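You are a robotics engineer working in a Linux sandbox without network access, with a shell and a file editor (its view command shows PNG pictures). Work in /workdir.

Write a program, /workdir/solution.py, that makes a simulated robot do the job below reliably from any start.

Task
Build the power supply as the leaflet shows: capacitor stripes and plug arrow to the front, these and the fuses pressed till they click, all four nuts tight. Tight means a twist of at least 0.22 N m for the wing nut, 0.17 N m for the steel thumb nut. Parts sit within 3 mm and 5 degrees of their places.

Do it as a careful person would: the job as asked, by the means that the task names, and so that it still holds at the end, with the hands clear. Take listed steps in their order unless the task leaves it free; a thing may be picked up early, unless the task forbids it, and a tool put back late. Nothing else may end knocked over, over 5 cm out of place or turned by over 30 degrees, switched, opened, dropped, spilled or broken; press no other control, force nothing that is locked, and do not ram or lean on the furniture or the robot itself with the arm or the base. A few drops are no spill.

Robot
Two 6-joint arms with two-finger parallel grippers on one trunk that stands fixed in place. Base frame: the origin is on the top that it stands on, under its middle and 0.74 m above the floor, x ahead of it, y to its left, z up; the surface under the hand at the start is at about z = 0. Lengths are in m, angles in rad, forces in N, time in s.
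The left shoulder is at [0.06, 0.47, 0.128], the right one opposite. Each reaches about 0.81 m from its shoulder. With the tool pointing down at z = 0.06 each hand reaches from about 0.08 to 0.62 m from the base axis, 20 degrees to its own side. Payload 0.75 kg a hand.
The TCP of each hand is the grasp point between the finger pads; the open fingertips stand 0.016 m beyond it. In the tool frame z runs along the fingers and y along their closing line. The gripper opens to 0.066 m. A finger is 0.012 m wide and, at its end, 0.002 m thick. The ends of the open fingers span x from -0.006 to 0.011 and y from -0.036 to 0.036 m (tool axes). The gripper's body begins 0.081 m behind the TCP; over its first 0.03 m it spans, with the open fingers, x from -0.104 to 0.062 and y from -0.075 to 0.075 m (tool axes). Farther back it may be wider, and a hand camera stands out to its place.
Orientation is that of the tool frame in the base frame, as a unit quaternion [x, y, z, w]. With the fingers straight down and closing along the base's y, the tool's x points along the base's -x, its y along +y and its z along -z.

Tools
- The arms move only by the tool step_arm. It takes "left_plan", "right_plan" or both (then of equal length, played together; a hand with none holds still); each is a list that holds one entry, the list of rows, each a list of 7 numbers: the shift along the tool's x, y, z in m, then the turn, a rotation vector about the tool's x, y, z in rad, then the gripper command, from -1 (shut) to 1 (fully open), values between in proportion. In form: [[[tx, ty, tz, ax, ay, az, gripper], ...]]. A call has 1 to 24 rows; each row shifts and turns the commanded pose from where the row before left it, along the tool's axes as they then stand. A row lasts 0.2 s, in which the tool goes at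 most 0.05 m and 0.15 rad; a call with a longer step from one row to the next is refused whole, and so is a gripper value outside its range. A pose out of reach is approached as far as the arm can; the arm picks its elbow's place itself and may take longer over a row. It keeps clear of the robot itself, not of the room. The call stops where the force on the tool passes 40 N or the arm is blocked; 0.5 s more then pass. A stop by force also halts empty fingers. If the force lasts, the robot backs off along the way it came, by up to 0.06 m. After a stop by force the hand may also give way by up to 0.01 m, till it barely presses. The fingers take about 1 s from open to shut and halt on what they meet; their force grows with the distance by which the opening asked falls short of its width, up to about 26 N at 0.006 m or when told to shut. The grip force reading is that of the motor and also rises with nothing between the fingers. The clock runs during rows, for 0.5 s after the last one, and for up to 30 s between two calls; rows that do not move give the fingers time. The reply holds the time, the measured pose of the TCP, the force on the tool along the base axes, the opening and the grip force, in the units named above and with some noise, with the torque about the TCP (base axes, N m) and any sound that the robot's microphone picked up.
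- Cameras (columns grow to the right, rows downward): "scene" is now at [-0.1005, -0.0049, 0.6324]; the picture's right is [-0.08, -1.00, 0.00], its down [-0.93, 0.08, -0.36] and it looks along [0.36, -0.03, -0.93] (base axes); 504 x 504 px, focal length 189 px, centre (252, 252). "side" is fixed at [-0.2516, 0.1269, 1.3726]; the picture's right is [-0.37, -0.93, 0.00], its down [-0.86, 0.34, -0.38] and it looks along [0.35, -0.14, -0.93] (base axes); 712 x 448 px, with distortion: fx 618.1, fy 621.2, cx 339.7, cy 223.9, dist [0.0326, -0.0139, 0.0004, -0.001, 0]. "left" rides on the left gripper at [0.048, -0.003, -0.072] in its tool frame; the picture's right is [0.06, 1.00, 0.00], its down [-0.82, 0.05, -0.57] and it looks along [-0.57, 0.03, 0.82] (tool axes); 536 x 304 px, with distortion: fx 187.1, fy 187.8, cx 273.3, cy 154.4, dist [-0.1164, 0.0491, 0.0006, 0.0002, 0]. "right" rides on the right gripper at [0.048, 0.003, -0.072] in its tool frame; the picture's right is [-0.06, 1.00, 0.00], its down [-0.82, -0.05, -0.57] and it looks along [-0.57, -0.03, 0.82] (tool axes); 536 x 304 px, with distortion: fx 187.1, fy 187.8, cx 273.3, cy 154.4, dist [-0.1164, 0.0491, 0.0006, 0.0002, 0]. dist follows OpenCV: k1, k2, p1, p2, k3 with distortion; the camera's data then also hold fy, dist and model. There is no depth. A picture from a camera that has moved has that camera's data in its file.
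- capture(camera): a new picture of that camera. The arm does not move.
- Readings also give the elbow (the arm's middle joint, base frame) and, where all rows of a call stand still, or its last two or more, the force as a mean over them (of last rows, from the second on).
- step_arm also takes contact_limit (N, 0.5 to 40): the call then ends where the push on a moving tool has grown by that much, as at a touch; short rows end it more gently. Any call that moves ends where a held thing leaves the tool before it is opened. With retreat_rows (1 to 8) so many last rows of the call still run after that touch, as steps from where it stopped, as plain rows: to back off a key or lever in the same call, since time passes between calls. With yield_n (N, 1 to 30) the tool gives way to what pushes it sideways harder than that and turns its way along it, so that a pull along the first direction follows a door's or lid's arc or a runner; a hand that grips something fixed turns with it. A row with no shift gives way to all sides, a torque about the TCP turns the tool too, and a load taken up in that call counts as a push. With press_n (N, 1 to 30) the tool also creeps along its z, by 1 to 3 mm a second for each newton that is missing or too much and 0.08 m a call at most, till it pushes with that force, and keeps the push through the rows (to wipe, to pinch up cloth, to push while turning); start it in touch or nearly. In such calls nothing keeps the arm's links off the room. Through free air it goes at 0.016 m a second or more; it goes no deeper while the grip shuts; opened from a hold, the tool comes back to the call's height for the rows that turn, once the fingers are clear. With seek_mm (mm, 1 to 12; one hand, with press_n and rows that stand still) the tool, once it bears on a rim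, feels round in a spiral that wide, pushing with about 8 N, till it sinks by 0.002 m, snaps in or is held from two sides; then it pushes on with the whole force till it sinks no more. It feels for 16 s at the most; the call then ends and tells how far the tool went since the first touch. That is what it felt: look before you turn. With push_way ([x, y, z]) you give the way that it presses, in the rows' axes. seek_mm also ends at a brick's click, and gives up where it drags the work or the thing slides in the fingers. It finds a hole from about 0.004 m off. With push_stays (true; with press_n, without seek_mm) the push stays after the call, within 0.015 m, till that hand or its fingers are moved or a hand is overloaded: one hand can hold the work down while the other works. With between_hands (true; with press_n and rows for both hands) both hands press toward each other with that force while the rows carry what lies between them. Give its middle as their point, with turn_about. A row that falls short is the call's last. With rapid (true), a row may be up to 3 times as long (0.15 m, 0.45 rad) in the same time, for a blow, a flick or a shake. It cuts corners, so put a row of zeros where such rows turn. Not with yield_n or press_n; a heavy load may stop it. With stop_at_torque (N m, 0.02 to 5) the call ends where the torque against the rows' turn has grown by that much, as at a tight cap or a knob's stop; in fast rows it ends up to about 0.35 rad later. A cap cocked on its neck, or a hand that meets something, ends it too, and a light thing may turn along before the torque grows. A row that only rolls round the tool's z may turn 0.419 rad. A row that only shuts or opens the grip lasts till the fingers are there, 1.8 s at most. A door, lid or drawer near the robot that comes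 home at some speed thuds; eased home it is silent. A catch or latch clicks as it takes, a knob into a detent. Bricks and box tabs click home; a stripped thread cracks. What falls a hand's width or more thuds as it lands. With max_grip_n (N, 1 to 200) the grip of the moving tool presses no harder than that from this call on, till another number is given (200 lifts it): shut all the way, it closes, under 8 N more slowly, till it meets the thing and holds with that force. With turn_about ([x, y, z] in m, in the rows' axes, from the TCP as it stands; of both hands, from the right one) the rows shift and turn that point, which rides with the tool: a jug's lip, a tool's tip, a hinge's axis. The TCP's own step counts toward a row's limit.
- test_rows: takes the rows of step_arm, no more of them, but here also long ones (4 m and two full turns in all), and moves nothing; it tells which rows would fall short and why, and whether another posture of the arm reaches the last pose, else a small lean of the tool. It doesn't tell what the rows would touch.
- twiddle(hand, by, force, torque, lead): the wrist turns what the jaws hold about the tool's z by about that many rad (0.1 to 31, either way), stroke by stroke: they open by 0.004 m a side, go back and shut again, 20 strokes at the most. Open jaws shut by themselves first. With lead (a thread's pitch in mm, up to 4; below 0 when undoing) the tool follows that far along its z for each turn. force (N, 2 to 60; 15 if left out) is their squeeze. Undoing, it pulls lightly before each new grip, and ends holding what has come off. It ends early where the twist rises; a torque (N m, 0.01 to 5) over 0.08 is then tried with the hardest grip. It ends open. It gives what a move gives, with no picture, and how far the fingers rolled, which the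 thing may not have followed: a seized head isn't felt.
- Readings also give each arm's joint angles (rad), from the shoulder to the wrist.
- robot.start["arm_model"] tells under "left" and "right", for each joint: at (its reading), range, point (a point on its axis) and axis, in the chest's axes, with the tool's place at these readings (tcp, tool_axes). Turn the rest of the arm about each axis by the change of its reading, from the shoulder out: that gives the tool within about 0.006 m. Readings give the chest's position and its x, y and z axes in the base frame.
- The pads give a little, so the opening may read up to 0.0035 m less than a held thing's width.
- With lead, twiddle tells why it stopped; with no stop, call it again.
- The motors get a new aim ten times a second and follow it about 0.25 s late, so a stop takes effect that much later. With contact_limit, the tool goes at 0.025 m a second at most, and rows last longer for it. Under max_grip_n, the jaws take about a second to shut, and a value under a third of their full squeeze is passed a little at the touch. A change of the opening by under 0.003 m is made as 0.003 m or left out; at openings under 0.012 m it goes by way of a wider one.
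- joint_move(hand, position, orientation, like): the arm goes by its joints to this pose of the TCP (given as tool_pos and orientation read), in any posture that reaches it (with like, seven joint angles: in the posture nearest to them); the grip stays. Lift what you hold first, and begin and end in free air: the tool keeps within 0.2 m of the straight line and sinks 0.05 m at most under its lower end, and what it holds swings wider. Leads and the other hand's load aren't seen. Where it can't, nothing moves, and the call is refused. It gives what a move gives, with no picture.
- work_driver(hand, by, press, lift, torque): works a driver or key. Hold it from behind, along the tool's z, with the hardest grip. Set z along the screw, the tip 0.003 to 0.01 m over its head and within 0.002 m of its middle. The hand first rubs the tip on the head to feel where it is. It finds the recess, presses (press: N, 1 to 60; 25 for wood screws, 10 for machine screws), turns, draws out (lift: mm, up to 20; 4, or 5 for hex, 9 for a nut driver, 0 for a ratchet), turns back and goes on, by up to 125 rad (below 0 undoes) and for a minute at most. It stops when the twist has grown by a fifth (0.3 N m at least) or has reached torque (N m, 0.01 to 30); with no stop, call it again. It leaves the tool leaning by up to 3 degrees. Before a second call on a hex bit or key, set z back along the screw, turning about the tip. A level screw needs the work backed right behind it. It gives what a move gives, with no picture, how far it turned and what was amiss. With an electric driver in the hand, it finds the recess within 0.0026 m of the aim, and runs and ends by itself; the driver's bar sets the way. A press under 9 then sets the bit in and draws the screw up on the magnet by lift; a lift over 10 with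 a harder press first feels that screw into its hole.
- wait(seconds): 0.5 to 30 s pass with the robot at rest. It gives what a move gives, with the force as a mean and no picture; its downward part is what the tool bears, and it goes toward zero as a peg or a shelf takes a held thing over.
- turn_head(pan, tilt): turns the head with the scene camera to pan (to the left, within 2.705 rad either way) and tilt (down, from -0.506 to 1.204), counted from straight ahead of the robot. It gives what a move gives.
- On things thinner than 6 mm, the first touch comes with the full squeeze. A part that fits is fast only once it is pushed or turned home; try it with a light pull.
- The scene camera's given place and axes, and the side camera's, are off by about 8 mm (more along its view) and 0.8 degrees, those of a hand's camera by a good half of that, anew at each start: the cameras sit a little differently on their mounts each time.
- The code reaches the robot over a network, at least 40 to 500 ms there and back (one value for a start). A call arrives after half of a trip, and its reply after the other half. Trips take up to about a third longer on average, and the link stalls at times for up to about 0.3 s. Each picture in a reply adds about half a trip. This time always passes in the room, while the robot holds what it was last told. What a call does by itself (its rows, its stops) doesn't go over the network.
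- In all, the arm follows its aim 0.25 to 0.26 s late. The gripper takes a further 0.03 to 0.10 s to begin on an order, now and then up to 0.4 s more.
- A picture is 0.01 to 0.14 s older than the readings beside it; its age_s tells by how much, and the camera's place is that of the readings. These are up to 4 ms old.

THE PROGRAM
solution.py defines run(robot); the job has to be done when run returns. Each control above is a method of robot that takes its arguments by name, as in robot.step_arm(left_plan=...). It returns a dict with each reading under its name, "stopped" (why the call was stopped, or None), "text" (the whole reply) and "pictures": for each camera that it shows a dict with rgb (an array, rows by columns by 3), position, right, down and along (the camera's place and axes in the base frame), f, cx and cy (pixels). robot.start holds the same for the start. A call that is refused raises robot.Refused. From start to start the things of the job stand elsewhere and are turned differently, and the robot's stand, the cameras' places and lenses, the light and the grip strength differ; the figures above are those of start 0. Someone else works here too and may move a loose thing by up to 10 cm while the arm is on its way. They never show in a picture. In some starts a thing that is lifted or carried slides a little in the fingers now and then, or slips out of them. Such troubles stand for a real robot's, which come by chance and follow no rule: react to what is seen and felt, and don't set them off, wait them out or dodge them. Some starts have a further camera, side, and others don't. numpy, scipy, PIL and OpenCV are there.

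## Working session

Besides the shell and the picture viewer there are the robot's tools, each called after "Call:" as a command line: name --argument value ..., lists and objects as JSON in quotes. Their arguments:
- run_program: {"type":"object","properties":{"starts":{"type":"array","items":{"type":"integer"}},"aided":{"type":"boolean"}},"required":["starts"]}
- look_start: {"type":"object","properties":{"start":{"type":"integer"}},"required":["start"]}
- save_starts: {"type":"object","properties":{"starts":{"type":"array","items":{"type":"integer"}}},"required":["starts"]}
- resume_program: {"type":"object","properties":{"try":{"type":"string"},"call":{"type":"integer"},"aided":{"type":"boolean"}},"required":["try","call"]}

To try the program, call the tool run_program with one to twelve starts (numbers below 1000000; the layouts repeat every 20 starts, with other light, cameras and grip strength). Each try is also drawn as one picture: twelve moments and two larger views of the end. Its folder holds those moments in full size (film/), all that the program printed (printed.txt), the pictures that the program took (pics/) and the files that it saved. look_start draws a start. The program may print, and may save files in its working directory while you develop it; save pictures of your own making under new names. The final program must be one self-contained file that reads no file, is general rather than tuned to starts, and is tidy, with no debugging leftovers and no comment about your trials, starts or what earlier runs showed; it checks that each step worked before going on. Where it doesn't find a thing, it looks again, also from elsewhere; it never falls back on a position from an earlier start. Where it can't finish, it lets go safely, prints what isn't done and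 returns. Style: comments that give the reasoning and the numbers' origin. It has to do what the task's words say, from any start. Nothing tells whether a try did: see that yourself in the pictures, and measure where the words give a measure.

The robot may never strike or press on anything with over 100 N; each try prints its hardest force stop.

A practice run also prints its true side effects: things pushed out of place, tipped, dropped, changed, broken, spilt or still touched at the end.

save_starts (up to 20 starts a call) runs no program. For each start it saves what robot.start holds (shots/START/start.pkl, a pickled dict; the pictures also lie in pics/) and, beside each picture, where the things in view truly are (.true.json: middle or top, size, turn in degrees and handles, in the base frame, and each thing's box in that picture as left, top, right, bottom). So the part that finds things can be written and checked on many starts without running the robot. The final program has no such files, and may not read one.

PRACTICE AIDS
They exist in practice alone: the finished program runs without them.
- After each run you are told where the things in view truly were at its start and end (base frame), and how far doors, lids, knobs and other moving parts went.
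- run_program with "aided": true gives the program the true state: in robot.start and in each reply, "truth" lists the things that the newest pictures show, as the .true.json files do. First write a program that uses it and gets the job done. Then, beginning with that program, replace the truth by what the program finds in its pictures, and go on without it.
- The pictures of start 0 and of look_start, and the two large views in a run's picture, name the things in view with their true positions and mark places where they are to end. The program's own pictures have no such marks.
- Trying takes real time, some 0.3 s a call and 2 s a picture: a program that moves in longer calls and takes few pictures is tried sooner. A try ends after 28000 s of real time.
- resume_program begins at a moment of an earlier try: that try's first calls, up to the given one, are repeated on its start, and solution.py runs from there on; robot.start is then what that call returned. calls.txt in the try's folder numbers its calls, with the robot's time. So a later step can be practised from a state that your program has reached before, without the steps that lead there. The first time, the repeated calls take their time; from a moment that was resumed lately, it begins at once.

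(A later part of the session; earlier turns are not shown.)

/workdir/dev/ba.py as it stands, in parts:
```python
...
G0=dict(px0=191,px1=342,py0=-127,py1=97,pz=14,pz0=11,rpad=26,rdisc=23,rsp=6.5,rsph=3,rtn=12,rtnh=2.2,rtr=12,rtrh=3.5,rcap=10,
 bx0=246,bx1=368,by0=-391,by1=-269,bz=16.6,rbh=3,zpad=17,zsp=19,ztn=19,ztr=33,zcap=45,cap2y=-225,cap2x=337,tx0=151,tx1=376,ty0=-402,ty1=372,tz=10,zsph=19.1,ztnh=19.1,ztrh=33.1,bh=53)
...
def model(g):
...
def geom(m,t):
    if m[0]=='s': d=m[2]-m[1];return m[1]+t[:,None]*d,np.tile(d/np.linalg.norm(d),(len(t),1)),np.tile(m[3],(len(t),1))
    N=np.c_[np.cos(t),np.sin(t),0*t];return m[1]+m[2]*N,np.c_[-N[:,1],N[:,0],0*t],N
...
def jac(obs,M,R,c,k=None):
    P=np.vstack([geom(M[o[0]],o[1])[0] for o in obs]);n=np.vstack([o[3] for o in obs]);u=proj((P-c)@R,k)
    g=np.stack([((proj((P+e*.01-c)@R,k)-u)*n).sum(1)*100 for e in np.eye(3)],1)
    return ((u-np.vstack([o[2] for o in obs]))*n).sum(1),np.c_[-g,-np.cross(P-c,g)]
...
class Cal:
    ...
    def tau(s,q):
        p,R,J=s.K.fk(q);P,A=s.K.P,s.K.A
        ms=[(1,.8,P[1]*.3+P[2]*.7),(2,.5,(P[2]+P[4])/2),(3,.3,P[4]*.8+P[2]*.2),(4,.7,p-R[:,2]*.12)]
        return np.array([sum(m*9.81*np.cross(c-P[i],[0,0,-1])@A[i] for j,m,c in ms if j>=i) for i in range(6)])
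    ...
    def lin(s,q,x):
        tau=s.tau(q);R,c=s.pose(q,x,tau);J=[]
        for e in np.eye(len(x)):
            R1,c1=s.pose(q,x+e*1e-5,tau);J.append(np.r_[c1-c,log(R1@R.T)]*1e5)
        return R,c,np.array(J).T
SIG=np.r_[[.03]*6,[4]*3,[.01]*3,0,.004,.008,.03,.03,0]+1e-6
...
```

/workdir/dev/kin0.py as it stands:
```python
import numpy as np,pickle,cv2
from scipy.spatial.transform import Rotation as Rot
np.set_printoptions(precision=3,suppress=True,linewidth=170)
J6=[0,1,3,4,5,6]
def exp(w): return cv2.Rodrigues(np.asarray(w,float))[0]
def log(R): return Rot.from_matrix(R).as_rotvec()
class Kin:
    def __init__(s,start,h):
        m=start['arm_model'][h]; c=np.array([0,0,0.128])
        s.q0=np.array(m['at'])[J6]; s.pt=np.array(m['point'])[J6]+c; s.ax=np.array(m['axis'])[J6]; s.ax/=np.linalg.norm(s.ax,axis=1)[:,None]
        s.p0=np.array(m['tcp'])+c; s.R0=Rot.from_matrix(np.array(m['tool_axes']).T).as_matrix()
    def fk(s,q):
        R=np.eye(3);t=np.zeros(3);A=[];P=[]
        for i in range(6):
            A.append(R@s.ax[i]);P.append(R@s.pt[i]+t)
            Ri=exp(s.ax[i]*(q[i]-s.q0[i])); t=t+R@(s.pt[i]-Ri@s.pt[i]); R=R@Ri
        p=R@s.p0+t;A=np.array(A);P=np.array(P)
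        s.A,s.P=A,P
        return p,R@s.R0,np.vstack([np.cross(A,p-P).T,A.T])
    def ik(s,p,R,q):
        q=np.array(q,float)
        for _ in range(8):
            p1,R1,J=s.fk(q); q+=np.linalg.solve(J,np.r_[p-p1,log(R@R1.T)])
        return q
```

View /tmp/a.png

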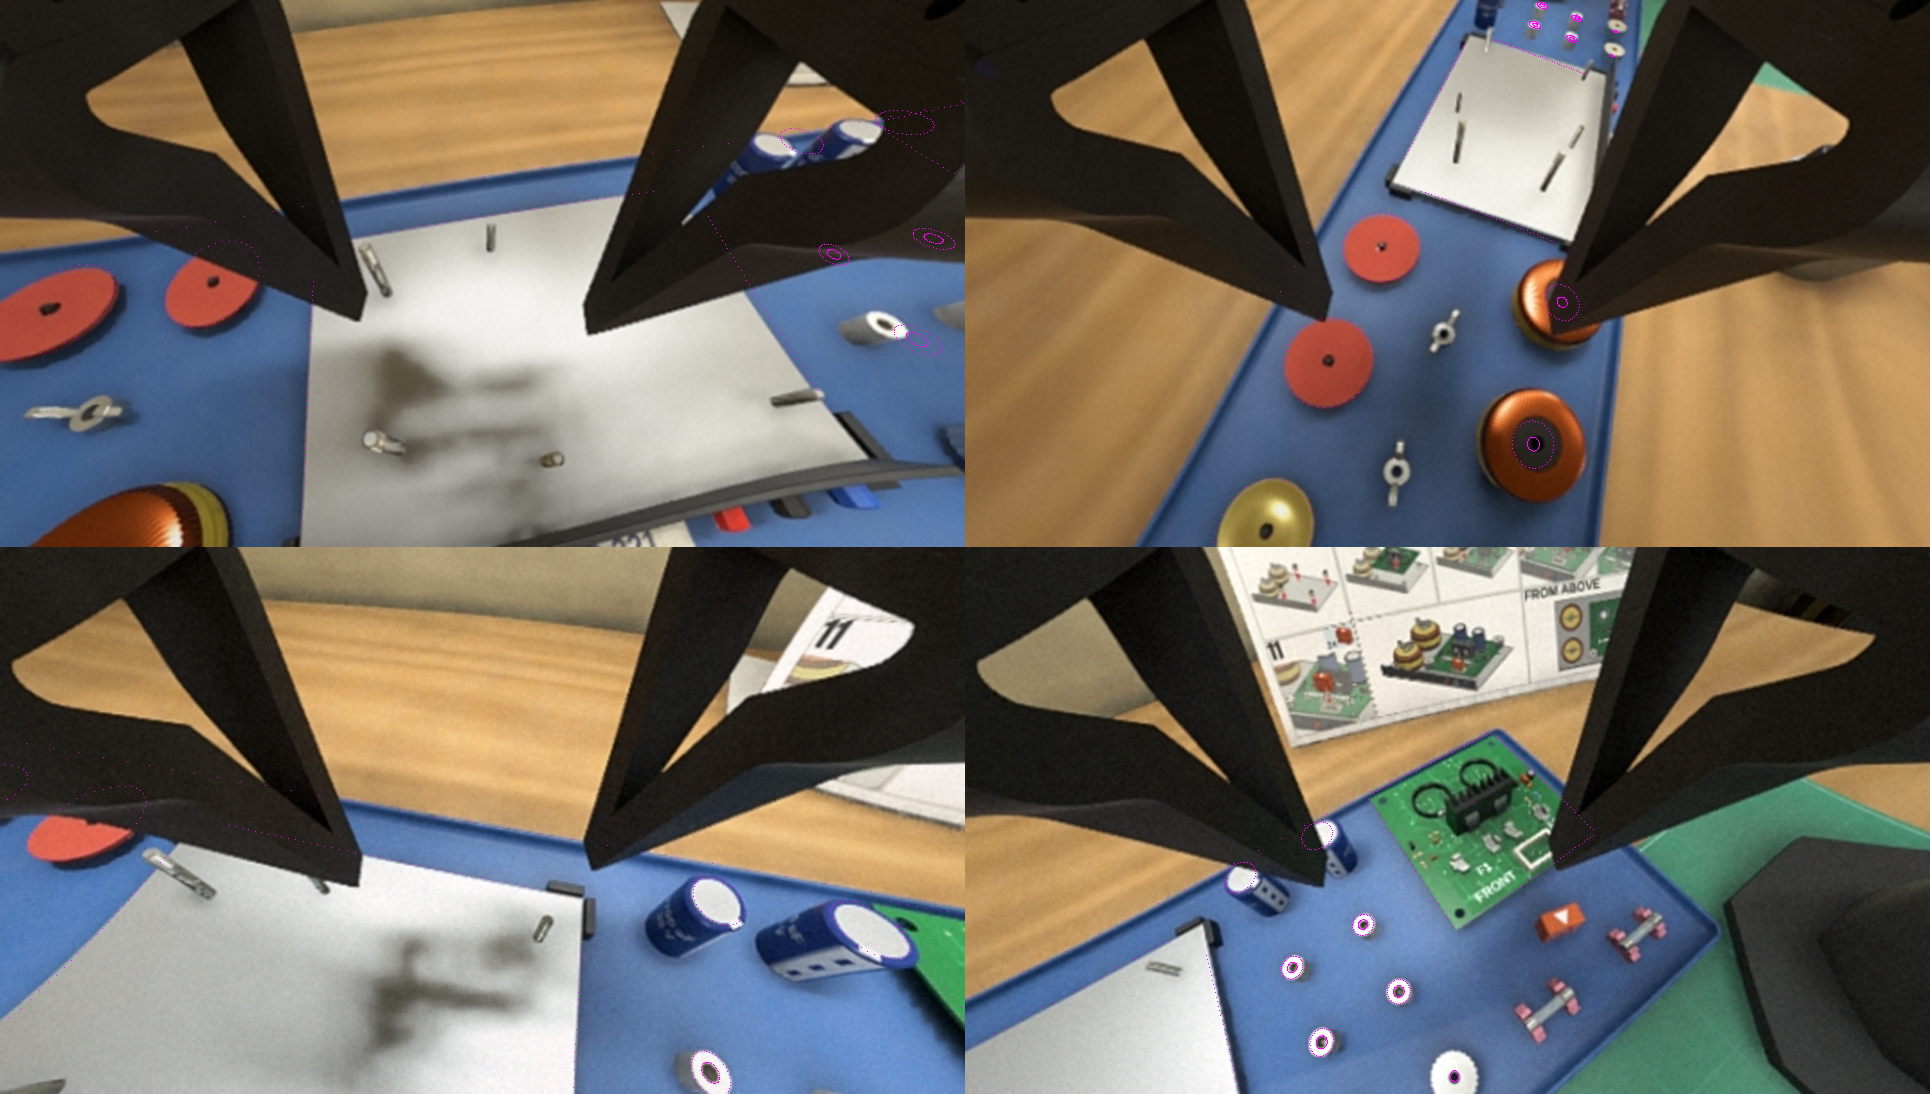

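```bash
cd /workdir && cat >> dev/ba.py <<'EOF'
def geoba(rs,g,modelf,free,its=4,movecam=True,sg=.5,prior=3.):
    g=dict(g);g00=dict(g)
    for it in range(its):
        M=modelf(g);Ms=[modelf({**g,k:g[k]+.01}) for k in free]
        dep={n:[i for i,m in enumerate(Ms) if any(np.any(np.asarray(a)!=np.asarray(b)) for a,b in zip(m[n][1:3],M[n][1:3]))] for n in M}
        H=np.eye(len(free))/prior**2;b=np.array([g[k]-g00[k] for k in free])/prior**2;keep=[];allr=[]
        for r in rs:
            if not r['obs']: keep.append(None);continue
            e,J=jac(r['obs'],M,r['R'],r['c']);Jg=np.zeros((len(e),len(free)));a=0
            for o in r['obs']:
                n=len(o[1]);P=geom(M[o[0]],o[1])[0]
                for i in dep[o[0]]:Jg[a:a+n,i]=-((geom(Ms[i][o[0]],o[1])[0]-P)*J[a:a+n,:3]).sum(1)*100
                a+=n
            s_=sg*(3 if it==0 else 1.5 if it==1 else 1)
            w=1/(1+(e/s_)**2)**2/sg**2;A=J.T@(J*w[:,None])+np.diag([.1]*3+[1e3]*3)*(1 if movecam else 1e12);B=J.T@(Jg*w[:,None]);bc=J.T@(w*e);Ai=np.linalg.inv(A)
            H+=Jg.T@(Jg*w[:,None])-B.T@Ai@B;b+=Jg.T@(w*e)-B.T@Ai@bc;keep.append((Ai,B,bc));allr.append(e)
        d=-np.linalg.solve(H,b)
        for k,x in zip(free,d):g[k]=float(g[k]+x)
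        for r,kp in zip(rs,keep):
            if kp: dc=-kp[0]@(kp[2]+kp[1]@d);r['c']=r['c']+dc[:3];r['R']=exp(dc[3:])@r['R']
    print('mad',np.median(abs(np.concatenate(allr)))*1.48)
    return g
EOF
cat > /tmp/a.py <<'EOF'
import sys;sys.path.insert(0,'/workdir/dev')
from ba import *
from multiprocessing import Pool
cv2.setNumThreads(1)
np.set_printoptions(precision=1)
A=pickle.load(open('/tmp/A.pkl','rb'));g=G0
for k in range(2):
    rs=[r for v in A.values() for r in v if 4<=r['i']<=31]
    g=geoba(rs,g,model,list(g),6);print({k:round(v,2) for k,v in g.items()})
    M=model(g)
    keys=list(A)
    with Pool(2) as p: A=dict(zip(keys,p.starmap(track,[(f'runs/005_start{s}/log.pkl',h,M) for s,h in keys])))
rs=[r for v in A.values() for r in v if 4<=r['i']<=31]
g=geoba(rs,g,model,list(g),6);print({k:round(v,2) for k,v in g.items()})
pickle.dump((A,g),open('/tmp/A2.pkl','wb'))
EOF
export OMP_NUM_THREADS=1 OPENBLAS_NUM_THREADS=1; time python3 /tmp/a.py
```

```text
mad 0.1379395539327691
{'px0': 191.0, 'px1': 342.63, 'py0': -126.59, 'py1': 96.72, 'pz': 13.98, 'pz0': 11.0, 'rpad': 25.97, 'rdisc': 23.22, 'rsp': 6.61, 'rsph': 2.63, 'rtn': 12.0, 'rtnh': 2.36, 'rtr': 12.99, 'rtrh': 3.59, 'rcap': 9.6, 'bx0': 245.93, 'bx1': 368.68, 'by0': -391.59, 'by1': -268.97, 'bz': 15.91, 'rbh': 3.0, 'zpad': 16.75, 'zsp': 18.79, 'ztn': 19.0, 'ztr': 32.31, 'zcap': 44.88, 'cap2y': -227.86, 'cap2x': 336.94, 'tx0': 151.0, 'tx1': 377.28, 'ty0': -402.0, 'ty1': 374.15, 'tz': 13.2, 'zsph': 18.43, 'ztnh': 19.19, 'ztrh': 32.66, 'bh': 53.0}
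runs/005_start0/log.pkl right 59 59 inl 0.95 [  9.4  -0.9   2.   -9.6 -20.6   9.8] [-3.6 -0.6  1.7] [-6.3  2.4  1.4] [-0.2  0.2 -2.4 -1.4]
runs/005_start0/log.pkl left 58 59 inl 0.91 [  1.9   1.8 -29.4  40.7 -45.7 -19.3] [ 3.7  4.2 -5.1] [ 8.6 -3.9  1.7] [-2.  12.6 16.7 15.3]
runs/005_start1/log.pkl left 59 59 inl 0.95 [-28.7  -1.6   1.2  45.5  32.8  36.1] [ 3.   0.8 -2.4] [ 2.3 -2.9 -4.5] [-0.2 -0.1 -3.9 -5.8]
runs/005_start1/log.pkl right 59 59 inl 0.94 [ -3.7 -28.5   5.3  59.7 -45.5 -15.1] [-5.8  4.9  2.5] [ 4.  -2.6 -2.5] [1.1 4.2 9.5 5.7]
runs/005_start2/log.pkl right 59 59 inl 0.95 [ 21.2  -0.5   6.6 -29.6 -32.8  33.1] [ 0.7  0.2 -0.5] [-7.3  0.6  3.6] [-0.1 -0.9  1.3 -4.5]
runs/005_start2/log.pkl left 59 59 inl 0.97 [  3.3   6.9  -1.2 -19.7  14.8  39.1] [ 2.  -2.9 -4.3] [-2.9 -4.5 -3.7] [ 0.2 -2.9  1.2  5. ]
runs/005_start3/log.pkl left 59 59 inl 0.97 [  9.3   4.6   3.1 -20.2 -12.6 -26. ] [-0.9  1.   6.3] [ 6.7 -2.9  2.6] [-0.2  0.1 -5.1 -9. ]
runs/005_start3/log.pkl right 59 59 inl 0.94 [-14.5   3.2  -1.5  16.3  24.    1.1] [ 2.1 -2.2 -6.4] [-5.  -5.5  1. ] [-0.3 -1.5  3.6  4.3]
mad 0.12123126741480439
{'px0': 191.0, 'px1': 342.65, 'py0': -126.57, 'py1': 96.62, 'pz': 14.0, 'pz0': 11.0, 'rpad': 25.99, 'rdisc': 23.23, 'rsp': 6.62, 'rsph': 2.65, 'rtn': 12.0, 'rtnh': 2.42, 'rtr': 13.22, 'rtrh': 3.67, 'rcap': 9.69, 'bx0': 245.93, 'bx1': 368.29, 'by0': -391.21, 'by1': -268.88, 'bz': 16.17, 'rbh': 3.0, 'zpad': 16.65, 'zsp': 18.81, 'ztn': 19.0, 'ztr': 32.4, 'zcap': 44.97, 'cap2y': -227.98, 'cap2x': 337.0, 'tx0': 151.0, 'tx1': 377.38, 'ty0': -402.0, 'ty1': 374.67, 'tz': 13.37, 'zsph': 18.45, 'ztnh': 19.13, 'ztrh': 32.49, 'bh': 53.0}
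runs/005_start0/log.pkl left 58 59 inl 0.94 [  4.    0.6 -27.5  37.9 -47.7 -16.4] [ 3.4  4.1 -4.6] [ 7.  -3.   1.6] [-2.1 12.6 17.3 14.2]
runs/005_start0/log.pkl right 59 59 inl 0.96 [ 10.9  -3.4   1.9 -11.9 -21.3  11.5] [-3.7 -0.6  1.9] [-6.3  2.9  1.6] [ 0.   0.5 -2.3 -0.6]
runs/005_start1/log.pkl left 59 59 inl 0.98 [-27.   -4.3  -0.2  43.4  33.3  37.9] [ 2.9  0.7 -1.2] [ 1.2 -2.4 -4.5] [-0.2  0.2 -0.4 -2.5]
runs/005_start1/log.pkl right 59 59 inl 0.95 [ -2.3 -29.2   4.4  57.6 -46.4 -13.9] [-5.8  4.8  2.6] [ 4.1 -2.5 -2.1] [1.1 4.7 8.8 4.2]
runs/005_start2/log.pkl left 59 59 inl 0.99 [  4.4   3.8  -1.  -21.1  11.9  40. ] [ 2.1 -2.9 -4.3] [-3.7 -4.4 -3.7] [ 0.3 -2.1  2.3  2.9]
runs/005_start2/log.pkl right 59 59 inl 0.96 [ 23.3  -3.2   5.2 -32.5 -31.7  35. ] [0.5 0.1 0.1] [-7.7  1.   3.9] [ 0.1 -0.6  0.8 -4. ]
runs/005_start3/log.pkl left 59 59 inl 0.98 [ 11.4   0.7   2.7 -22.7 -13.8 -23.9] [-1.2  1.   7.2] [ 5.9 -2.   2.4] [-0.1  0.7 -6.2 -6.9]
runs/005_start3/log.pkl right 59 59 inl 0.94 [-13.1   1.6  -2.2  14.2  23.9   2.5] [ 2.1 -2.3 -6.1] [-5.  -5.3  1.1] [-0.2 -1.2  3.2  3.3]
mad 0.11945602056800562
{'px0': 191.0, 'px1': 342.65, 'py0': -126.56, 'py1': 96.61, 'pz': 13.99, 'pz0': 11.0, 'rpad': 25.99, 'rdisc': 23.23, 'rsp': 6.62, 'rsph': 2.65, 'rtn': 12.0, 'rtnh': 2.43, 'rtr': 13.25, 'rtrh': 3.68, 'rcap': 9.69, 'bx0': 245.94, 'bx1': 368.21, 'by0': -391.18, 'by1': -268.89, 'bz': 16.21, 'rbh': 3.0, 'zpad': 16.63, 'zsp': 18.81, 'ztn': 19.0, 'ztr': 32.42, 'zcap': 44.98, 'cap2y': -227.98, 'cap2x': 337.0, 'tx0': 151.0, 'tx1': 377.38, 'ty0': -402.0, 'ty1': 374.69, 'tz': 13.38, 'zsph': 18.44, 'ztnh': 19.12, 'ztrh': 32.47, 'bh': 53.0}
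real	2m16.536s
user	2m45.724s
sys	0m2.892s
```

```bash
cd /workdir && cat > /tmp/a.py <<'EOF'
import sys;sys.path.insert(0,'/workdir/dev')
from ba import *
np.set_printoptions(precision=1)
A,g=pickle.load(open('/tmp/A2.pkl','rb'))
def fitk(rs,sig):
    C=rs[0]['C'];x=np.zeros(18)
    for it in range(6):
        H=np.diag(1/sig**2);b=-x/sig**2;out=[]
        for r in rs:
            R,c,J=C.lin(r['q'],x);e=np.r_[r['c']-c,log(r['R']@R.T)]
            Cv=np.linalg.inv(r['H']+np.eye(6)*1e-4);W=np.linalg.inv(Cv+J[:,:6]@J[:,:6].T*(.5e-3)**2);m=e@W@e;w=1/(1+m/15) if it>1 else 1
            if r['i']<4 or r['i']>31: w*=.15
            H+=w*J.T@W@J;b+=w*J.T@W@e
            d=R@[0,0,110.];T=np.eye(6);T[:3,3:]=-np.cross(np.eye(3),d)
            out.append((r['i'],T@e,np.sqrt(np.diag(T@Cv@T.T)),np.linalg.solve(J[:,:6],e)))
        x=x+np.linalg.solve(H,b)
    return x,out,np.sqrt(np.diag(np.linalg.inv(H)))
u=np.array([1,1,1,1e3,1e3,1e3])
for k,rs in A.items():
  for nosag in(0,1):
    sig=SIG.copy()
    if nosag:sig[12:]=1e-7
    x,out,sd=fitk(rs,sig)
    E=np.array([o[1] for o in out if 4<=o[0]<=31 and o[2][:3].max()<.4])*u
    print(k,x[:6]*1e3,x[6:9],x[9:12]*1e3,x[13:17]*1e3,len(E),'res',[round(float(v),2) for v in np.median(abs(E),0)*1.48])
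    if k==(2,'right') and not nosag:
        print('sd',sd[:6]*1e3,sd[6:9],sd[9:12]*1e3,sd[13:17]*1e3)
        for o,r in list(zip(out,rs))[4:]:print(o[0],np.round(o[1][:3],2).tolist(),o[1][3:]*1e3,o[2]*u,o[3]*1e3)
EOF
export OMP_NUM_THREADS=1 OPENBLAS_NUM_THREADS=1; time python3 /tmp/a.py
```

```text
(0, 'left') [  3.3 -18.8  16.2  40.  -39.5 -19.3] [ 4.8  4.  -4. ] [ 8.3 -3.8  0.9] [ 1.6 -2.3  9.5 34.1] 23 res [1.28, 1.44, 0.26, 4.28, 2.06, 1.18]
(0, 'left') [  2.4  -5.5  10.8  40.5 -44.9 -19.8] [ 5.   4.2 -6.5] [ 8.7 -4.6  0.9] [ 0.  0. -0.  0.] 23 res [1.17, 1.24, 0.56, 1.87, 3.01, 0.94]
(0, 'right') [ 10.8  -7.2  10.4 -11.4 -20.9  11. ] [-3.5 -0.3  2.2] [-6.5  3.2  1.3] [ 0.4 -1.7 -7.9  7.6] 27 res [0.66, 0.41, 0.13, 1.52, 1.7, 1.12]
(0, 'right') [ 10.6  -3.3   5.5 -11.  -22.7  10.8] [-3.3 -0.4  1.4] [-6.9  2.7  1.3] [ 0.  0. -0.  0.] 27 res [0.71, 0.41, 0.21, 1.29, 1.84, 1.07]
(1, 'left') [-25.8   5.8 -25.3  40.1  39.8  39. ] [1.9 1.8 0.4] [ 4.6 -0.4 -4.9] [ -1.3   4.9   9.7 -18.5] 25 res [1.83, 0.74, 0.33, 3.72, 3.89, 0.8]
(1, 'left') [-25.6  -4.5 -13.1  39.4  46.5  39.6] [1.8 1.6 2.6] [ 4.3  0.3 -4.9] [-0. -0.  0. -0.] 25 res [1.8, 0.99, 0.71, 2.58, 3.16, 0.76]
(1, 'right') [ -4.3 -10.5  -7.   60.5 -51.3 -17.7] [-3.8  4.1 -1.8] [ 0.6 -3.4 -3.2] [-0.   7.6 12.1 22.8] 23 res [1.29, 1.33, 0.65, 2.5, 4.26, 2.33]
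(1, 'right') [ -3.7 -10.3  15.7  61.7 -49.7 -17.4] [-4.1  4.1 -1.6] [ 0.2 -4.  -3.2] [0. 0. 0. 0.] 23 res [1.55, 1.51, 0.9, 1.58, 3.32, 2.29]
(2, 'left') [  4.5   5.4   1.8 -21.    7.3  40.1] [ 2.2 -2.9 -5.3] [-3.9 -5.2 -3.6] [ 0.1 -1.7 -2.8 -0.7] 23 res [0.36, 0.26, 0.19, 1.41, 1.56, 0.56]
(2, 'left') [  4.5   5.9  -3.3 -21.    6.7  40.1] [ 2.2 -2.9 -5.5] [-3.9 -5.2 -3.6] [-0. -0. -0. -0.] 23 res [0.36, 0.27, 0.21, 1.34, 1.48, 0.54]
(2, 'right') [ 23.8  -7.4  24.8 -32.3 -32.9  34.8] [ 1.   0.5 -0.1] [-7.8  0.7  3.7] [ 0.6 -5.6 -5.3  6.9] 26 res [1.69, 0.73, 0.37, 2.09, 1.19, 1.19]
sd [0.4 1.6 4.6 0.5 1.2 9.4] [0.1 0.5 0.4] [0.5 0.5 9.4] [0.2 1.5 4.  4.4]
4 [1.17, -0.05, 0.28] [ 0.7 -0.4 -1.9] [0.2 0.1 0.1 0.6 1.1 0.3] [-2.1  1.3 -3.2 -0.1  1.  -0.2]
5 [1.32, -0.48, 0.29] [ 0.4 -1.5 -2.2] [0.2 0.1 0.1 0.7 1.7 0.4] [-2.  -0.4  0.  -1.3 -0.5  0.2]
6 [1.56, -0.58, 0.37] [ 1.1  0.4 -2.7] [0.2 0.1 0.1 0.6 1.4 0.4] [-3.2  0.4 -2.1  0.8  0.8 -0.4]
7 [1.21, -0.59, 0.25] [ 2.8 -1.  -2.5] [0.3 0.1 0.2 0.7 2.4 0.5] [-2.7 -4.8  7.8  0.1 -5.9 -1.3]
8 [1.12, -0.83, 0.2] [ 0.4 -0.9 -1.8] [0.1 0.1 0.1 0.7 1.3 0.4] [-2.3 -2.   3.  -0.6 -1.8 -0.4]
9 [1.27, 0.17, 0.4] [ 0.1  1.4 -0.6] [0.1 0.2 0.1 0.7 1.3 0.5] [-2.7  2.7 -6.1  1.6  3.4 -3. ]
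10 [0.95, -0.55, 0.06] [-0.3 -0.6 -1.6] [0.2 0.2 0.1 0.6 1.3 0.3] [-1.8 -0.1  0.  -0.6  0.  -0.3]
11 [0.16, 0.34, 0.04] [-2.3  2.3 -1.9] [0.2 0.7 0.6 1.7 4.7 0.8] [ -0.5   5.7 -10.4   1.1   7.9  -0.4]
12 [0.64, 0.9, 0.02] [ 0.3 -0.8  0.6] [0.5 0.6 0.3 3.1 2.8 2.3] [-0.3  3.3 -5.2 -0.7  1.3 -0.8]
13 [0.55, 0.2, 0.25] [-1.2 -0.4 -0.8] [0.2 0.1 0.1 0.7 1.2 0.4] [-0.5  2.  -3.8 -0.8  2.7  0.1]
14 [0.34, -0.48, -0.35] [-0.4 -1.8  0.1] [0.1 0.1 0.1 0.6 1.3 0.4] [-0.4 -0.8  2.7 -1.8 -2.5  0.1]
15 [-0.25, 0.23, 0.01] [-0.4 -1.5 -1.2] [0.3 0.2 0.3 2.1 1.7 1.4] [ 1.6  0.3 -0.4 -1.9  0.1  3.3]
16 [-0.44, -0.14, 0.03] [ 1.4 -0.9 -0.2] [0.3 0.2 0.3 2.3 2.1 1.2] [ 0.9 -2.3  3.  -0.2 -2.4  1.1]
17 [0.24, -0.98, -0.49] [-1.7  0.7 -0.7] [0.3 0.1 0.1 0.8 2.3 0.3] [-1.6 -0.5  2.5 -0.6 -0.2 -0.8]
18 [-0.09, 0.9, 0.16] [-0.  -0.1 -0.7] [0.1 0.1 0.1 1.1 1.  1. ] [ 1.4  2.  -3.5 -0.   1.5  2.1]
19 [-0.07, -0.18, -0.45] [-0.8 -0.3 -0.8] [0.2 0.2 0.2 2.1 1.8 1.2] [ 0.2 -0.   1.5 -0.5 -1.3  0.9]
20 [-0.59, 1.32, -0.48] [-2.5 -3.   0.2] [0.2 0.2 0.2 2.  1.6 1.1] [ 5.6  3.6 -2.8 -4.1  0.1  6.7]
21 [-0.47, 0.3, -0.14] [ 1.4 -0.4  0.7] [0.1 0.1 0.1 0.5 1.5 0.5] [ 1.1 -0.9  1.7  0.6 -2.1  0.3]
22 [-0.57, 0.07, -0.36] [-3.1 -1.  -0.5] [0.2 0.1 0.2 1.  1.9 0.8] [ 3.   0.8  0.4 -2.8  0.8  4.4]
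23 [-1.2, 0.52, -0.15] [ 0.2 -3.7  0.8] [0.1 0.1 0.2 0.9 1.6 0.7] [ 6.6 -2.5  3.4 -4.9 -4.   7.7]
24 [-1.21, -0.87, -0.11] [-3.3 -0.4 -0.5] [0.2 0.1 0.1 1.3 1.9 0.6] [ 2.4 -3.   4.2 -2.8  1.   3.6]
25 [-1.21, -0.48, -0.48] [-5.7 -0.9 -1.3] [0.3 0.2 0.1 1.2 2.3 0.7] [ 4.2 -0.9  3.1 -4.   1.5  6.4]
26 [-1.35, 0.92, -0.16] [-3.7 -1.2 -1. ] [0.2 0.2 0.2 1.2 1.6 1. ] [ 8.4  1.6 -0.9 -3.4  1.9 10.3]
27 [-1.43, 0.27, -0.2] [-4.   0.5 -1. ] [0.2 0.2 0.2 1.1 1.9 0.9] [ 6.8  0.   0.5 -3.   2.5  8.7]
28 [-1.28, 0.16, -0.25] [-5.  -0.6 -0.2] [0.2 0.2 0.1 1.2 1.4 0.9] [ 6.9 -0.   0.9 -4.4  2.6  8.5]
29 [-1.4, -1.14, -0.28] [-3.3 -2.   0.7] [0.2 0.1 0.1 1.1 1.8 0.8] [ 1.9 -4.9  7.1 -4.  -2.2  2.9]
30 [-1.4, -0.91, -0.36] [-4.2 -0.2  1. ] [0.2 0.2 0.1 1.4 1.6 0.7] [ 2.9 -3.4  4.8 -3.9  0.9  3.3]
31 [-0.35, 0.5, 0.08] [1.5 0.1 2.9] [0.1 0.1 0.1 0.9 1.6 1. ] [ 1.  -0.5  0.3  1.2 -1.1 -2.4]
32 [-0.42, 0.48, 0.11] [ 1.3 -0.1  2.4] [0.1 0.1 0.1 0.8 1.5 1. ] [ 1.3 -0.6  0.4  0.8 -1.  -1.4]
33 [-0.51, 0.62, -0.28] [ 1.  -0.9  2.2] [0.1 0.1 0.1 0.8 1.5 1. ] [ 2.3  0.   1.1 -0.1 -2.5  0.2]
34 [-0.39, 0.93, 0.02] [ 0.9 -1.   2. ] [0.1 0.1 0.1 0.8 1.5 0.9] [ 2.6  0.5 -0.7 -0.3 -1.1  0.8]
35 [-0.28, 0.57, 0.11] [ 1.4 -1.4  1.2] [0.1 0.1 0.1 0.8 1.6 0.9] [ 1.8 -0.6  0.5 -0.3 -1.8  0.8]
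36 [-0.25, 0.68, 0.14] [ 1.2 -0.9  1.2] [0.1 0.1 0.1 0.8 1.6 1. ] [ 1.7 -0.1 -0.3 -0.  -1.1  0.6]
37 [-0.16, 0.66, 0.13] [ 1.5 -0.5  1.4] [0.1 0.1 0.1 0.8 1.6 0.9] [ 1.1  0.1 -0.5  0.6 -1.  -0.5]
38 [-0.4, 0.44, 0.1] [1.6 0.3 2.5] [0.1 0.1 0.1 0.8 1.6 0.9] [ 0.8 -0.7  0.5  1.4 -1.  -2.3]
39 [-0.3, 0.8, 0.19] [1.2 0.2 2.1] [0.1 0.1 0.1 0.8 1.6 1. ] [ 1.5  0.4 -1.2  1.  -0.  -1.1]
40 [-0.59, 0.97, 0.04] [ 1.4 -0.2  1.8] [0.1 0.1 0.1 0.8 1.5 0.9] [ 2.5  0.3 -0.5  0.8 -1.   0.4]
41 [-0.59, 0.94, 0.09] [1.7 0.2 1.8] [0.1 0.1 0.1 0.8 1.6 0.9] [ 2.2  0.1 -0.5  1.3 -0.8 -0.2]
42 [-0.56, 0.96, 0.16] [1.9 0.1 2.8] [0.1 0.1 0.1 0.8 1.6 0.9] [ 2.1 -0.1 -0.5  1.4 -0.9 -1.3]
43 [-0.38, 0.75, -0.05] [1.2 0.  2.8] [0.1 0.1 0.1 0.8 1.6 0.9] [ 1.6  0.4 -0.4  0.9 -1.1 -1.5]
44 [-0.38, 0.72, 0.15] [1.5 0.8 2. ] [0.1 0.1 0.1 0.8 1.6 0.9] [ 1.1  0.2 -0.9  1.7 -0.1 -1.7]
45 [-0.43, 0.79, 0.11] [1.2 0.1 1.8] [0.1 0.1 0.1 0.8 1.6 0.9] [ 1.8  0.3 -0.8  0.8 -0.4 -0.4]
46 [-0.46, 0.7, 0.13] [ 1.  -0.5  2.1] [0.1 0.1 0.1 0.8 1.6 1. ] [ 2.1 -0.1 -0.3  0.2 -0.7 -0.1]
47 [-0.6, 0.88, 0.14] [ 1.5 -0.2  1.6] [0.1 0.1 0.1 0.8 1.6 0.9] [ 2.4 -0.1 -0.4  0.8 -0.8  0.4]
48 [-0.34, 0.63, -0.01] [ 1.8 -0.6  3. ] [0.1 0.1 0.1 0.8 1.5 0.9] [ 1.4 -0.4  0.6  0.6 -2.  -1.8]
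49 [-0.53, 0.72, 0.03] [ 1.5 -1.   2.2] [0.1 0.1 0.1 0.8 1.5 0.9] [ 2.4 -0.5  0.6  0.1 -1.8  0.1]
50 [-0.43, 0.52, 0.34] [2.1 0.8 2.7] [0.1 0.1 0.1 0.8 1.5 1. ] [ 0.7 -1.  -0.1  2.1 -0.2 -3.1]
51 [-0.21, 0.81, -0.04] [ 1.2 -0.4  2.2] [0.1 0.1 0.1 0.8 1.4 0.9] [ 1.6  0.7 -0.7  0.4 -1.2 -0.7]
52 [-0.25, 0.56, -0.04] [ 1.  -0.4  2.2] [0.1 0.1 0.1 0.9 1.5 0.9] [ 1.3  0.2 -0.1  0.3 -1.1 -1. ]
53 [-0.61, 0.56, 0.25] [1.1 0.1 1.3] [0.1 0.1 0.2 0.9 1.6 1. ] [ 1.9 -0.8  0.   0.8 -0.1  0.2]
54 [-0.51, 0.68, 0.15] [1.7 0.2 2.4] [0.1 0.1 0.1 0.9 1.6 1. ] [ 1.6 -0.5  0.   1.3 -0.8 -1.4]
55 [-0.5, 0.67, 0.05] [ 0.7 -0.4  2.9] [0.1 0.1 0.1 0.8 1.6 0.9] [ 2.2 -0.1 -0.1  0.1 -0.7 -0.8]
56 [-0.42, 0.73, 0.22] [ 0.9 -0.3  2.8] [0.1 0.1 0.1 0.8 1.6 0.9] [ 2.  -0.1 -0.7  0.3 -0.1 -0.9]
57 [-0.39, 0.73, 0.03] [ 1.4 -0.1  2.2] [0.1 0.1 0.1 0.8 1.6 0.9] [ 1.6  0.1 -0.3  0.9 -1.1 -1. ]
58 [-0.19, 0.79, 0.07] [ 1.4 -0.3  1.5] [0.1 0.1 0.1 0.8 1.6 1. ] [ 1.4  0.5 -0.9  0.7 -0.9 -0.4]
(2, 'right') [ 23.4  -2.6   8.  -32.4 -35.6  34.6] [ 1.2  0.4 -1.1] [-8.3  0.6  3.7] [ 0. -0. -0.  0.] 26 res [1.58, 0.65, 0.33, 1.59, 1.31, 1.4]
(3, 'left') [ 12.3  -3.2   9.7 -23.2  -6.8 -23.4] [-1.3  0.9  9.4] [ 6.  -1.8  2.4] [ 0.2 -2.8 -0.7  4.3] 25 res [0.43, 0.18, 0.22, 1.0, 1.4, 0.75]
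(3, 'left') [ 12.2  -1.4   1.4 -23.1  -8.3 -23.5] [-1.3  0.9  8.9] [ 6.  -1.9  2.4] [ 0. -0. -0.  0.] 25 res [0.41, 0.21, 0.19, 1.09, 1.48, 0.82]
(3, 'right') [-12.2   7.4 -15.   11.9  21.5   3.9] [ 1.7 -2.8 -6.9] [-7.  -4.4  1.3] [-0.9  2.9 18.1  3.4] 25 res [0.72, 0.51, 0.33, 1.6, 1.57, 0.73]
(3, 'right') [-11.8  -0.5  -6.6  12.   23.8   4.3] [ 1.4 -2.8 -5.5] [-5.8 -3.7  1.3] [-0. -0.  0.  0.] 25 res [0.86, 0.54, 0.31, 2.5, 2.17, 0.86]
real	0m59.657s
user	0m41.992s
sys	0m0.282s
```

```bash
cd /workdir && cat > /tmp/a.py <<'EOF'
import sys;sys.path.insert(0,'/workdir/dev')
from ba import *
np.set_printoptions(precision=1)
A,g=pickle.load(open('/tmp/A2.pkl','rb'))
# x: 0-5 dq, 6-11 mount, 12-17 sag, 18-20 base t, 21-22 base tilt, 23-28 gain, 29-31 links
def pose(C,q,x,tau,qm):
    p,R,J=C.K.fk(q+x[:6]+x[12:18]*tau+x[23:29]*(q-qm));P=C.K.P
    u=lambda v:v/np.linalg.norm(v)
    c=p*1e3+R@(C.cm+x[6:9])+x[29]*u(P[2]-P[1])+x[30]*u(P[4]-P[2])+x[31]*C.K.A[1];B=exp([x[21],x[22],0]);b=P[1]*1e3
    return B@R@exp(x[9:12])@C.Rm,B@(c-b)+b+x[18:21]
def fitk(rs,sig):
    C=rs[0]['C'];x=np.zeros(32);rs=[r for r in rs if 4<=r['i']<=31];qm=np.mean([r['q'] for r in rs],0);fr=np.nonzero(sig)[0]
    for r in rs:r['tau']=C.tau(r['q'])
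    for it in range(6):
        H=np.diag(1/sig[fr]**2);b=-x[fr]/sig[fr]**2;out=[];ms=[]
        for r in rs:
            R,c=pose(C,r['q'],x,r['tau'],qm)
            if it<2:
                J=[]
                for e in np.eye(32)[fr]:
                    R1,c1=pose(C,r['q'],x+e*1e-5,r['tau'],qm);J.append(np.r_[c1-c,cv2.Rodrigues(R1@R.T)[0][:,0] if 0 else (lambda D:np.array([D[2,1],D[0,2],D[1,0]]))(R1@R.T)]*1e5)
                r['J']=np.array(J).T
            J=r['J'];e=np.r_[r['c']-c,log(r['R']@R.T)]
            Cv=np.linalg.inv(r['H']+np.eye(6)*1e-4);W=np.linalg.inv(Cv+J[:,:6]@J[:,:6].T*(.3e-3)**2);m=e@W@e;w=1/(1+m/20) if it>1 else 1;ms.append(m)
            H+=w*J.T@W@J;b+=w*J.T@W@e
            d=R@[0,0,110.];T=np.eye(6);T[:3,3:]=-np.cross(np.eye(3),d)
            out.append(T@e)
        x[fr]+=np.linalg.solve(H,b)
    return x,np.median(abs(np.array(out)),0)*1.48,np.median(ms)
base=np.r_[[.03]*6,[4]*3,[.01]*3,[0]*20]
ex=dict(T=(slice(18,21),15),S=(slice(13,17),[.004,.008,.03,.03]),B=(slice(21,23),.01),G=(slice(23,29),.02),L=(slice(29,32),5))
for k,rs in A.items():
  for opt in('T','TS','TG','TB','TL','L','G'):
    sig=base.copy()
    for o in opt:sig[ex[o][0]]=ex[o][1]
    x,e,m=fitk(rs,sig)
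    print(k,opt,round(m,1),np.round(e[:3],2).tolist(),e[3:]*1e3,*([x[:6]*1e3,x[6:9]] if opt in('T','TS') else []),*[x[ex[o][0]]*(1 if o in'TL' else 1e3) for o in opt])
EOF
export OMP_NUM_THREADS=1 OPENBLAS_NUM_THREADS=1; time python3 /tmp/a.py
```

```text
(0, 'left') T 7.3 [0.13, 0.14, 0.15] [1.7 1.  1. ] [-13.2  -2.1  -6.   39.8 -36.8 -33.6] [ 2.7  4.  -3.4] [-9.3  0.6 -0.7]
(0, 'left') TS 5.9 [0.17, 0.17, 0.18] [1.2 1.4 0.9] [-12.8  -4.5  -3.6  39.6 -35.7 -33.2] [ 2.6  4.  -4.2] [-9.   0.3 -1.7] [ 0.3 -0.7 -2.5 -5.4]
(0, 'left') TG 5.8 [0.16, 0.23, 0.14] [1.3 1.3 0.8] [-9.1  0.5 -1.2] [-1.   0.8 -0.3  0.5  0.3  0. ]
(0, 'left') TB 5.6 [0.14, 0.15, 0.11] [1.3 1.5 1. ] [-9.5  1.  -0.7] [-5.  -2.4]
(0, 'left') TL 6.8 [0.13, 0.25, 0.18] [1.7 1.3 0.9] [-9.1  0.6 -1. ] [-0.  -0.3 -0.4]
(0, 'left') L 59.3 [0.45, 1.17, 0.49] [2.2 1.7 1.3] [ 1.7 -2.6 -3.8]
(0, 'left') G 75.7 [0.52, 1.23, 0.38] [5.1 3.2 1.5] [-2.4 17.9 10.6 -2.2 11.5  1.2]
(0, 'right') T 2.8 [0.14, 0.14, 0.16] [1.1 1.1 0.5] [  3.9  -2.1  -0.4 -12.6 -18.9   5.5] [-4.  -0.6  2.3] [-3.5  1.  -0.3]
(0, 'right') TS 3.0 [0.13, 0.14, 0.17] [1.1 1.2 0.5] [  3.8  -1.1  -3.1 -12.6 -19.3   5.5] [-4.  -0.6  1.6] [-3.5  0.9 -0.9] [-0.1  0.8 -6.8 -4.7]
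(0, 'right') TG 3.1 [0.12, 0.16, 0.16] [1.2 1.1 0.5] [-3.6  1.1 -0.5] [ 0.9 -0.6 -0.5  2.1 -0.1  0.2]
(0, 'right') TB 3.1 [0.12, 0.17, 0.13] [1.  1.  0.6] [-3.5  0.8 -0.2] [ 2.8 -1.3]
(0, 'right') TL 3.1 [0.15, 0.12, 0.18] [1.1 1.1 0.5] [-3.4  0.8 -0. ] [-0.   0.2  0.3]
(0, 'right') L 5.8 [0.17, 0.41, 0.15] [1.1 1.1 0.6] [ 0.6 -0.5  2.7]
(0, 'right') G 13.5 [0.35, 0.52, 0.17] [1.6 1.8 1.2] [-4.6  2.7  2.5  4.3  3.5  0.8]
(1, 'left') T 9.0 [0.31, 0.34, 0.29] [1.6 2.3 1.3] [ -9.2 -10.    1.   43.8  36.8  54. ] [ 2.7  0.4 -1. ] [ 7.5  3.2 -1.8]
(1, 'left') TS 7.3 [0.27, 0.33, 0.37] [2.  1.8 1.3] [-10.1  -4.    2.3  44.2  36.3  53.1] [ 2.8  0.4 -1. ] [ 7.   3.7 -1.2] [-0.5 -1.   0.6 -1.5]
(1, 'left') TG 6.9 [0.27, 0.24, 0.37] [1.7 1.8 1.1] [ 7.3  3.9 -1.7] [-1.3 -0.7  2.3  1.2  3.1 -0. ]
(1, 'left') TB 2.5 [0.16, 0.15, 0.18] [1.1 0.8 0.7] [ 6.5  3.1 -0.9] [-2.8  6.5]
(1, 'left') TL 7.5 [0.26, 0.18, 0.36] [1.4 1.8 1.3] [ 6.7  3.3 -1.5] [-0.   0.7  0.9]
(1, 'left') L 21.7 [0.41, 0.65, 0.41] [1.5 2.7 1.2] [-2.7  0.9  7.4]
(1, 'left') G 59.0 [0.92, 0.95, 0.55] [3.5 5.6 2.3] [  7.4 -12.7  -8.8   0.1  -0.1  -1.1]
(1, 'right') T 8.2 [0.17, 0.24, 0.33] [1.3 2.8 2.2] [-16.3  -5.4  -1.9  56.4 -43.3 -25.4] [-6.6  5.4  0.7] [-8.9 -1.9 -1.1]
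(1, 'right') TS 7.6 [0.17, 0.26, 0.36] [1.5 2.8 2.2] [-16.3  -3.7  -3.5  56.2 -43.9 -25.3] [-6.6  5.4  1.2] [-9.  -2.1 -0.4] [-0.2  0.4  1.7  4. ]
(1, 'right') TG 7.3 [0.16, 0.24, 0.39] [1.3 2.7 2.1] [-9.1 -2.  -0.9] [-0.4 -0.9 -0.4 -0.8 -1.6 -0.8]
(1, 'right') TB 4.0 [0.18, 0.22, 0.29] [1.2 2.1 0.8] [-9.3 -1.7 -0.6] [0.8 7.2]
(1, 'right') TL 8.0 [0.15, 0.24, 0.33] [1.3 2.7 2.2] [-9.7 -1.6 -1.2] [ 0.1 -0.  -1. ]
(1, 'right') L 30.1 [0.35, 0.9, 0.6] [1.7 3.  2.6] [-1.7 -2.8  6.9]
(1, 'right') G 105.0 [1.72, 1.03, 0.78] [3.1 3.6 3.8] [ 26.9  -0.4  -6.5  -1.6 -11.9   0.8]
(2, 'left') T 4.3 [0.22, 0.16, 0.19] [1.1 1.6 0.5] [  5.1   4.5  -0.6 -21.    6.6  40.6] [ 2.3 -2.6 -5.6] [ 0.8 -0.7  0.1]
(2, 'left') TS 3.8 [0.21, 0.2, 0.18] [1.4 0.9 0.6] [  5.7  -0.6   5.3 -21.2   8.6  41. ] [ 2.3 -2.6 -5.3] [ 1.1 -1.  -0.4] [ 0.5 -1.7  2.8  3.5]
(2, 'left') TG 3.7 [0.17, 0.21, 0.18] [1.5 1.  0.5] [ 1.  -0.7 -0.3] [-1.   1.5  0.3  1.   2.3  0. ]
(2, 'left') TB 3.4 [0.2, 0.15, 0.17] [0.9 1.3 0.7] [ 1.  -0.7 -0.1] [ 0.7 -2.1]
(2, 'left') TL 4.1 [0.2, 0.22, 0.17] [1.2 1.5 0.4] [ 1.1 -0.8 -0.2] [-0.1 -0.4 -0.2]
(2, 'left') L 5.8 [0.29, 0.25, 0.2] [1.3 1.4 0.5] [ 0.1  0.4 -0.5]
(2, 'left') G 5.1 [0.22, 0.27, 0.22] [1.6 1.3 0.6] [-2.6  0.2  1.   2.6  4.2 -0.1]
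(2, 'right') T 6.2 [0.23, 0.21, 0.26] [1.5 2.3 0.9] [ 13.5  -1.1   0.5 -35.8 -31.9  26.6] [ 0.2  0.3 -0. ] [-5.6  1.8 -0.4]
(2, 'right') TS 6.2 [0.24, 0.17, 0.21] [1.4 1.5 0.9] [ 13.2   1.9   6.3 -35.7 -32.2  26.4] [0.2 0.2 1.4] [-5.9  1.6  1.4] [-0.2 -2.1 12.3  7.9]
(2, 'right') TG 5.7 [0.23, 0.15, 0.26] [1.2 1.7 0.9] [-5.8  1.5  0.3] [ 0.5 -0.4  1.3 -3.6  0.5  0.4]
(2, 'right') TB 3.0 [0.18, 0.19, 0.12] [1.2 0.9 0.6] [-5.9  2.1  0.1] [-4.   7.2]
(2, 'right') TL 6.1 [0.28, 0.19, 0.26] [1.4 2.1 0.9] [-6.7  1.5 -0.2] [ 0.   0.8 -0.8]
(2, 'right') L 20.2 [0.49, 0.58, 0.35] [1.7 1.8 0.9] [ 1.1 -0.4  4. ]
(2, 'right') G 27.7 [0.78, 0.72, 0.25] [1.8 2.6 2. ] [-7.4  5.3  5.7  2.8  5.1  0.8]
(3, 'left') T 5.1 [0.2, 0.17, 0.2] [0.8 1.5 0.8] [  9.1  -0.4  -2.8 -24.3  -5.7 -25.9] [-1.5  1.   9.3] [-1.8 -0.4 -0.4]
(3, 'left') TS 4.8 [0.18, 0.15, 0.16] [0.5 1.8 0.9] [  8.8   2.2  -0.4 -24.2  -5.6 -26.2] [-1.5  1.   9.8] [-2.1 -0.2  0.3] [-0.2 -1.1  2.5  4.3]
(3, 'left') TG 4.6 [0.13, 0.17, 0.16] [0.5 1.8 0.7] [-1.9  0.1 -0.1] [-1.3 -0.7  0.8 -0.1  0.2 -0.1]
(3, 'left') TB 3.5 [0.13, 0.14, 0.15] [0.7 1.6 0.7] [-2.2 -0.6 -0.3] [1.8 4.2]
(3, 'left') TL 5.0 [0.18, 0.15, 0.21] [0.8 1.4 0.9] [-2.  -0.5 -0.7] [0.  0.  0.4]
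(3, 'left') L 6.6 [0.25, 0.23, 0.23] [1.  1.8 0.8] [ 0.5 -0.2 -0.8]
(3, 'left') G 5.3 [0.19, 0.28, 0.18] [0.9 1.7 0.9] [-2.3  1.9  1.9  0.2  1.1 -0.1]
(3, 'right') T 3.9 [0.14, 0.2, 0.14] [1.  1.6 0.8] [-3.  -3.6  1.7 14.5 20.6 11.6] [ 2.4 -2.7 -6.5] [ 5.  -0.9 -0. ]
(3, 'right') TS 2.8 [0.13, 0.16, 0.14] [1.  1.4 0.9] [-3.2 -3.4  8.4 14.8 21.5 11.4] [ 2.5 -2.7 -6.7] [ 5.  -0.9 -0.4] [ 0.  -2.3  4.4 -3.9]
(3, 'right') TG 2.7 [0.14, 0.16, 0.15] [0.9 1.4 0.8] [ 5.1 -1.2 -0.1] [-0.9  1.1  2.2 -1.4  3.5  0. ]
(3, 'right') TB 2.9 [0.11, 0.16, 0.19] [0.8 1.2 0.5] [ 4.7 -0.8  0.4] [1.1 2.4]
(3, 'right') TL 3.4 [0.14, 0.14, 0.13] [0.9 1.4 0.9] [ 4.6 -0.6 -0.7] [ 0.2 -0.  -0.7]
(3, 'right') L 9.3 [0.24, 0.44, 0.28] [1.2 1.5 0.8] [-1.1  1.2 -3.1]
(3, 'right') G 22.3 [0.48, 0.71, 0.27] [1.7 1.6 0.6] [ 3.6 -6.4 -3.2 -6.7 -1.8 -0.2]
real	0m38.654s
user	0m22.503s
sys	0m0.262s
```

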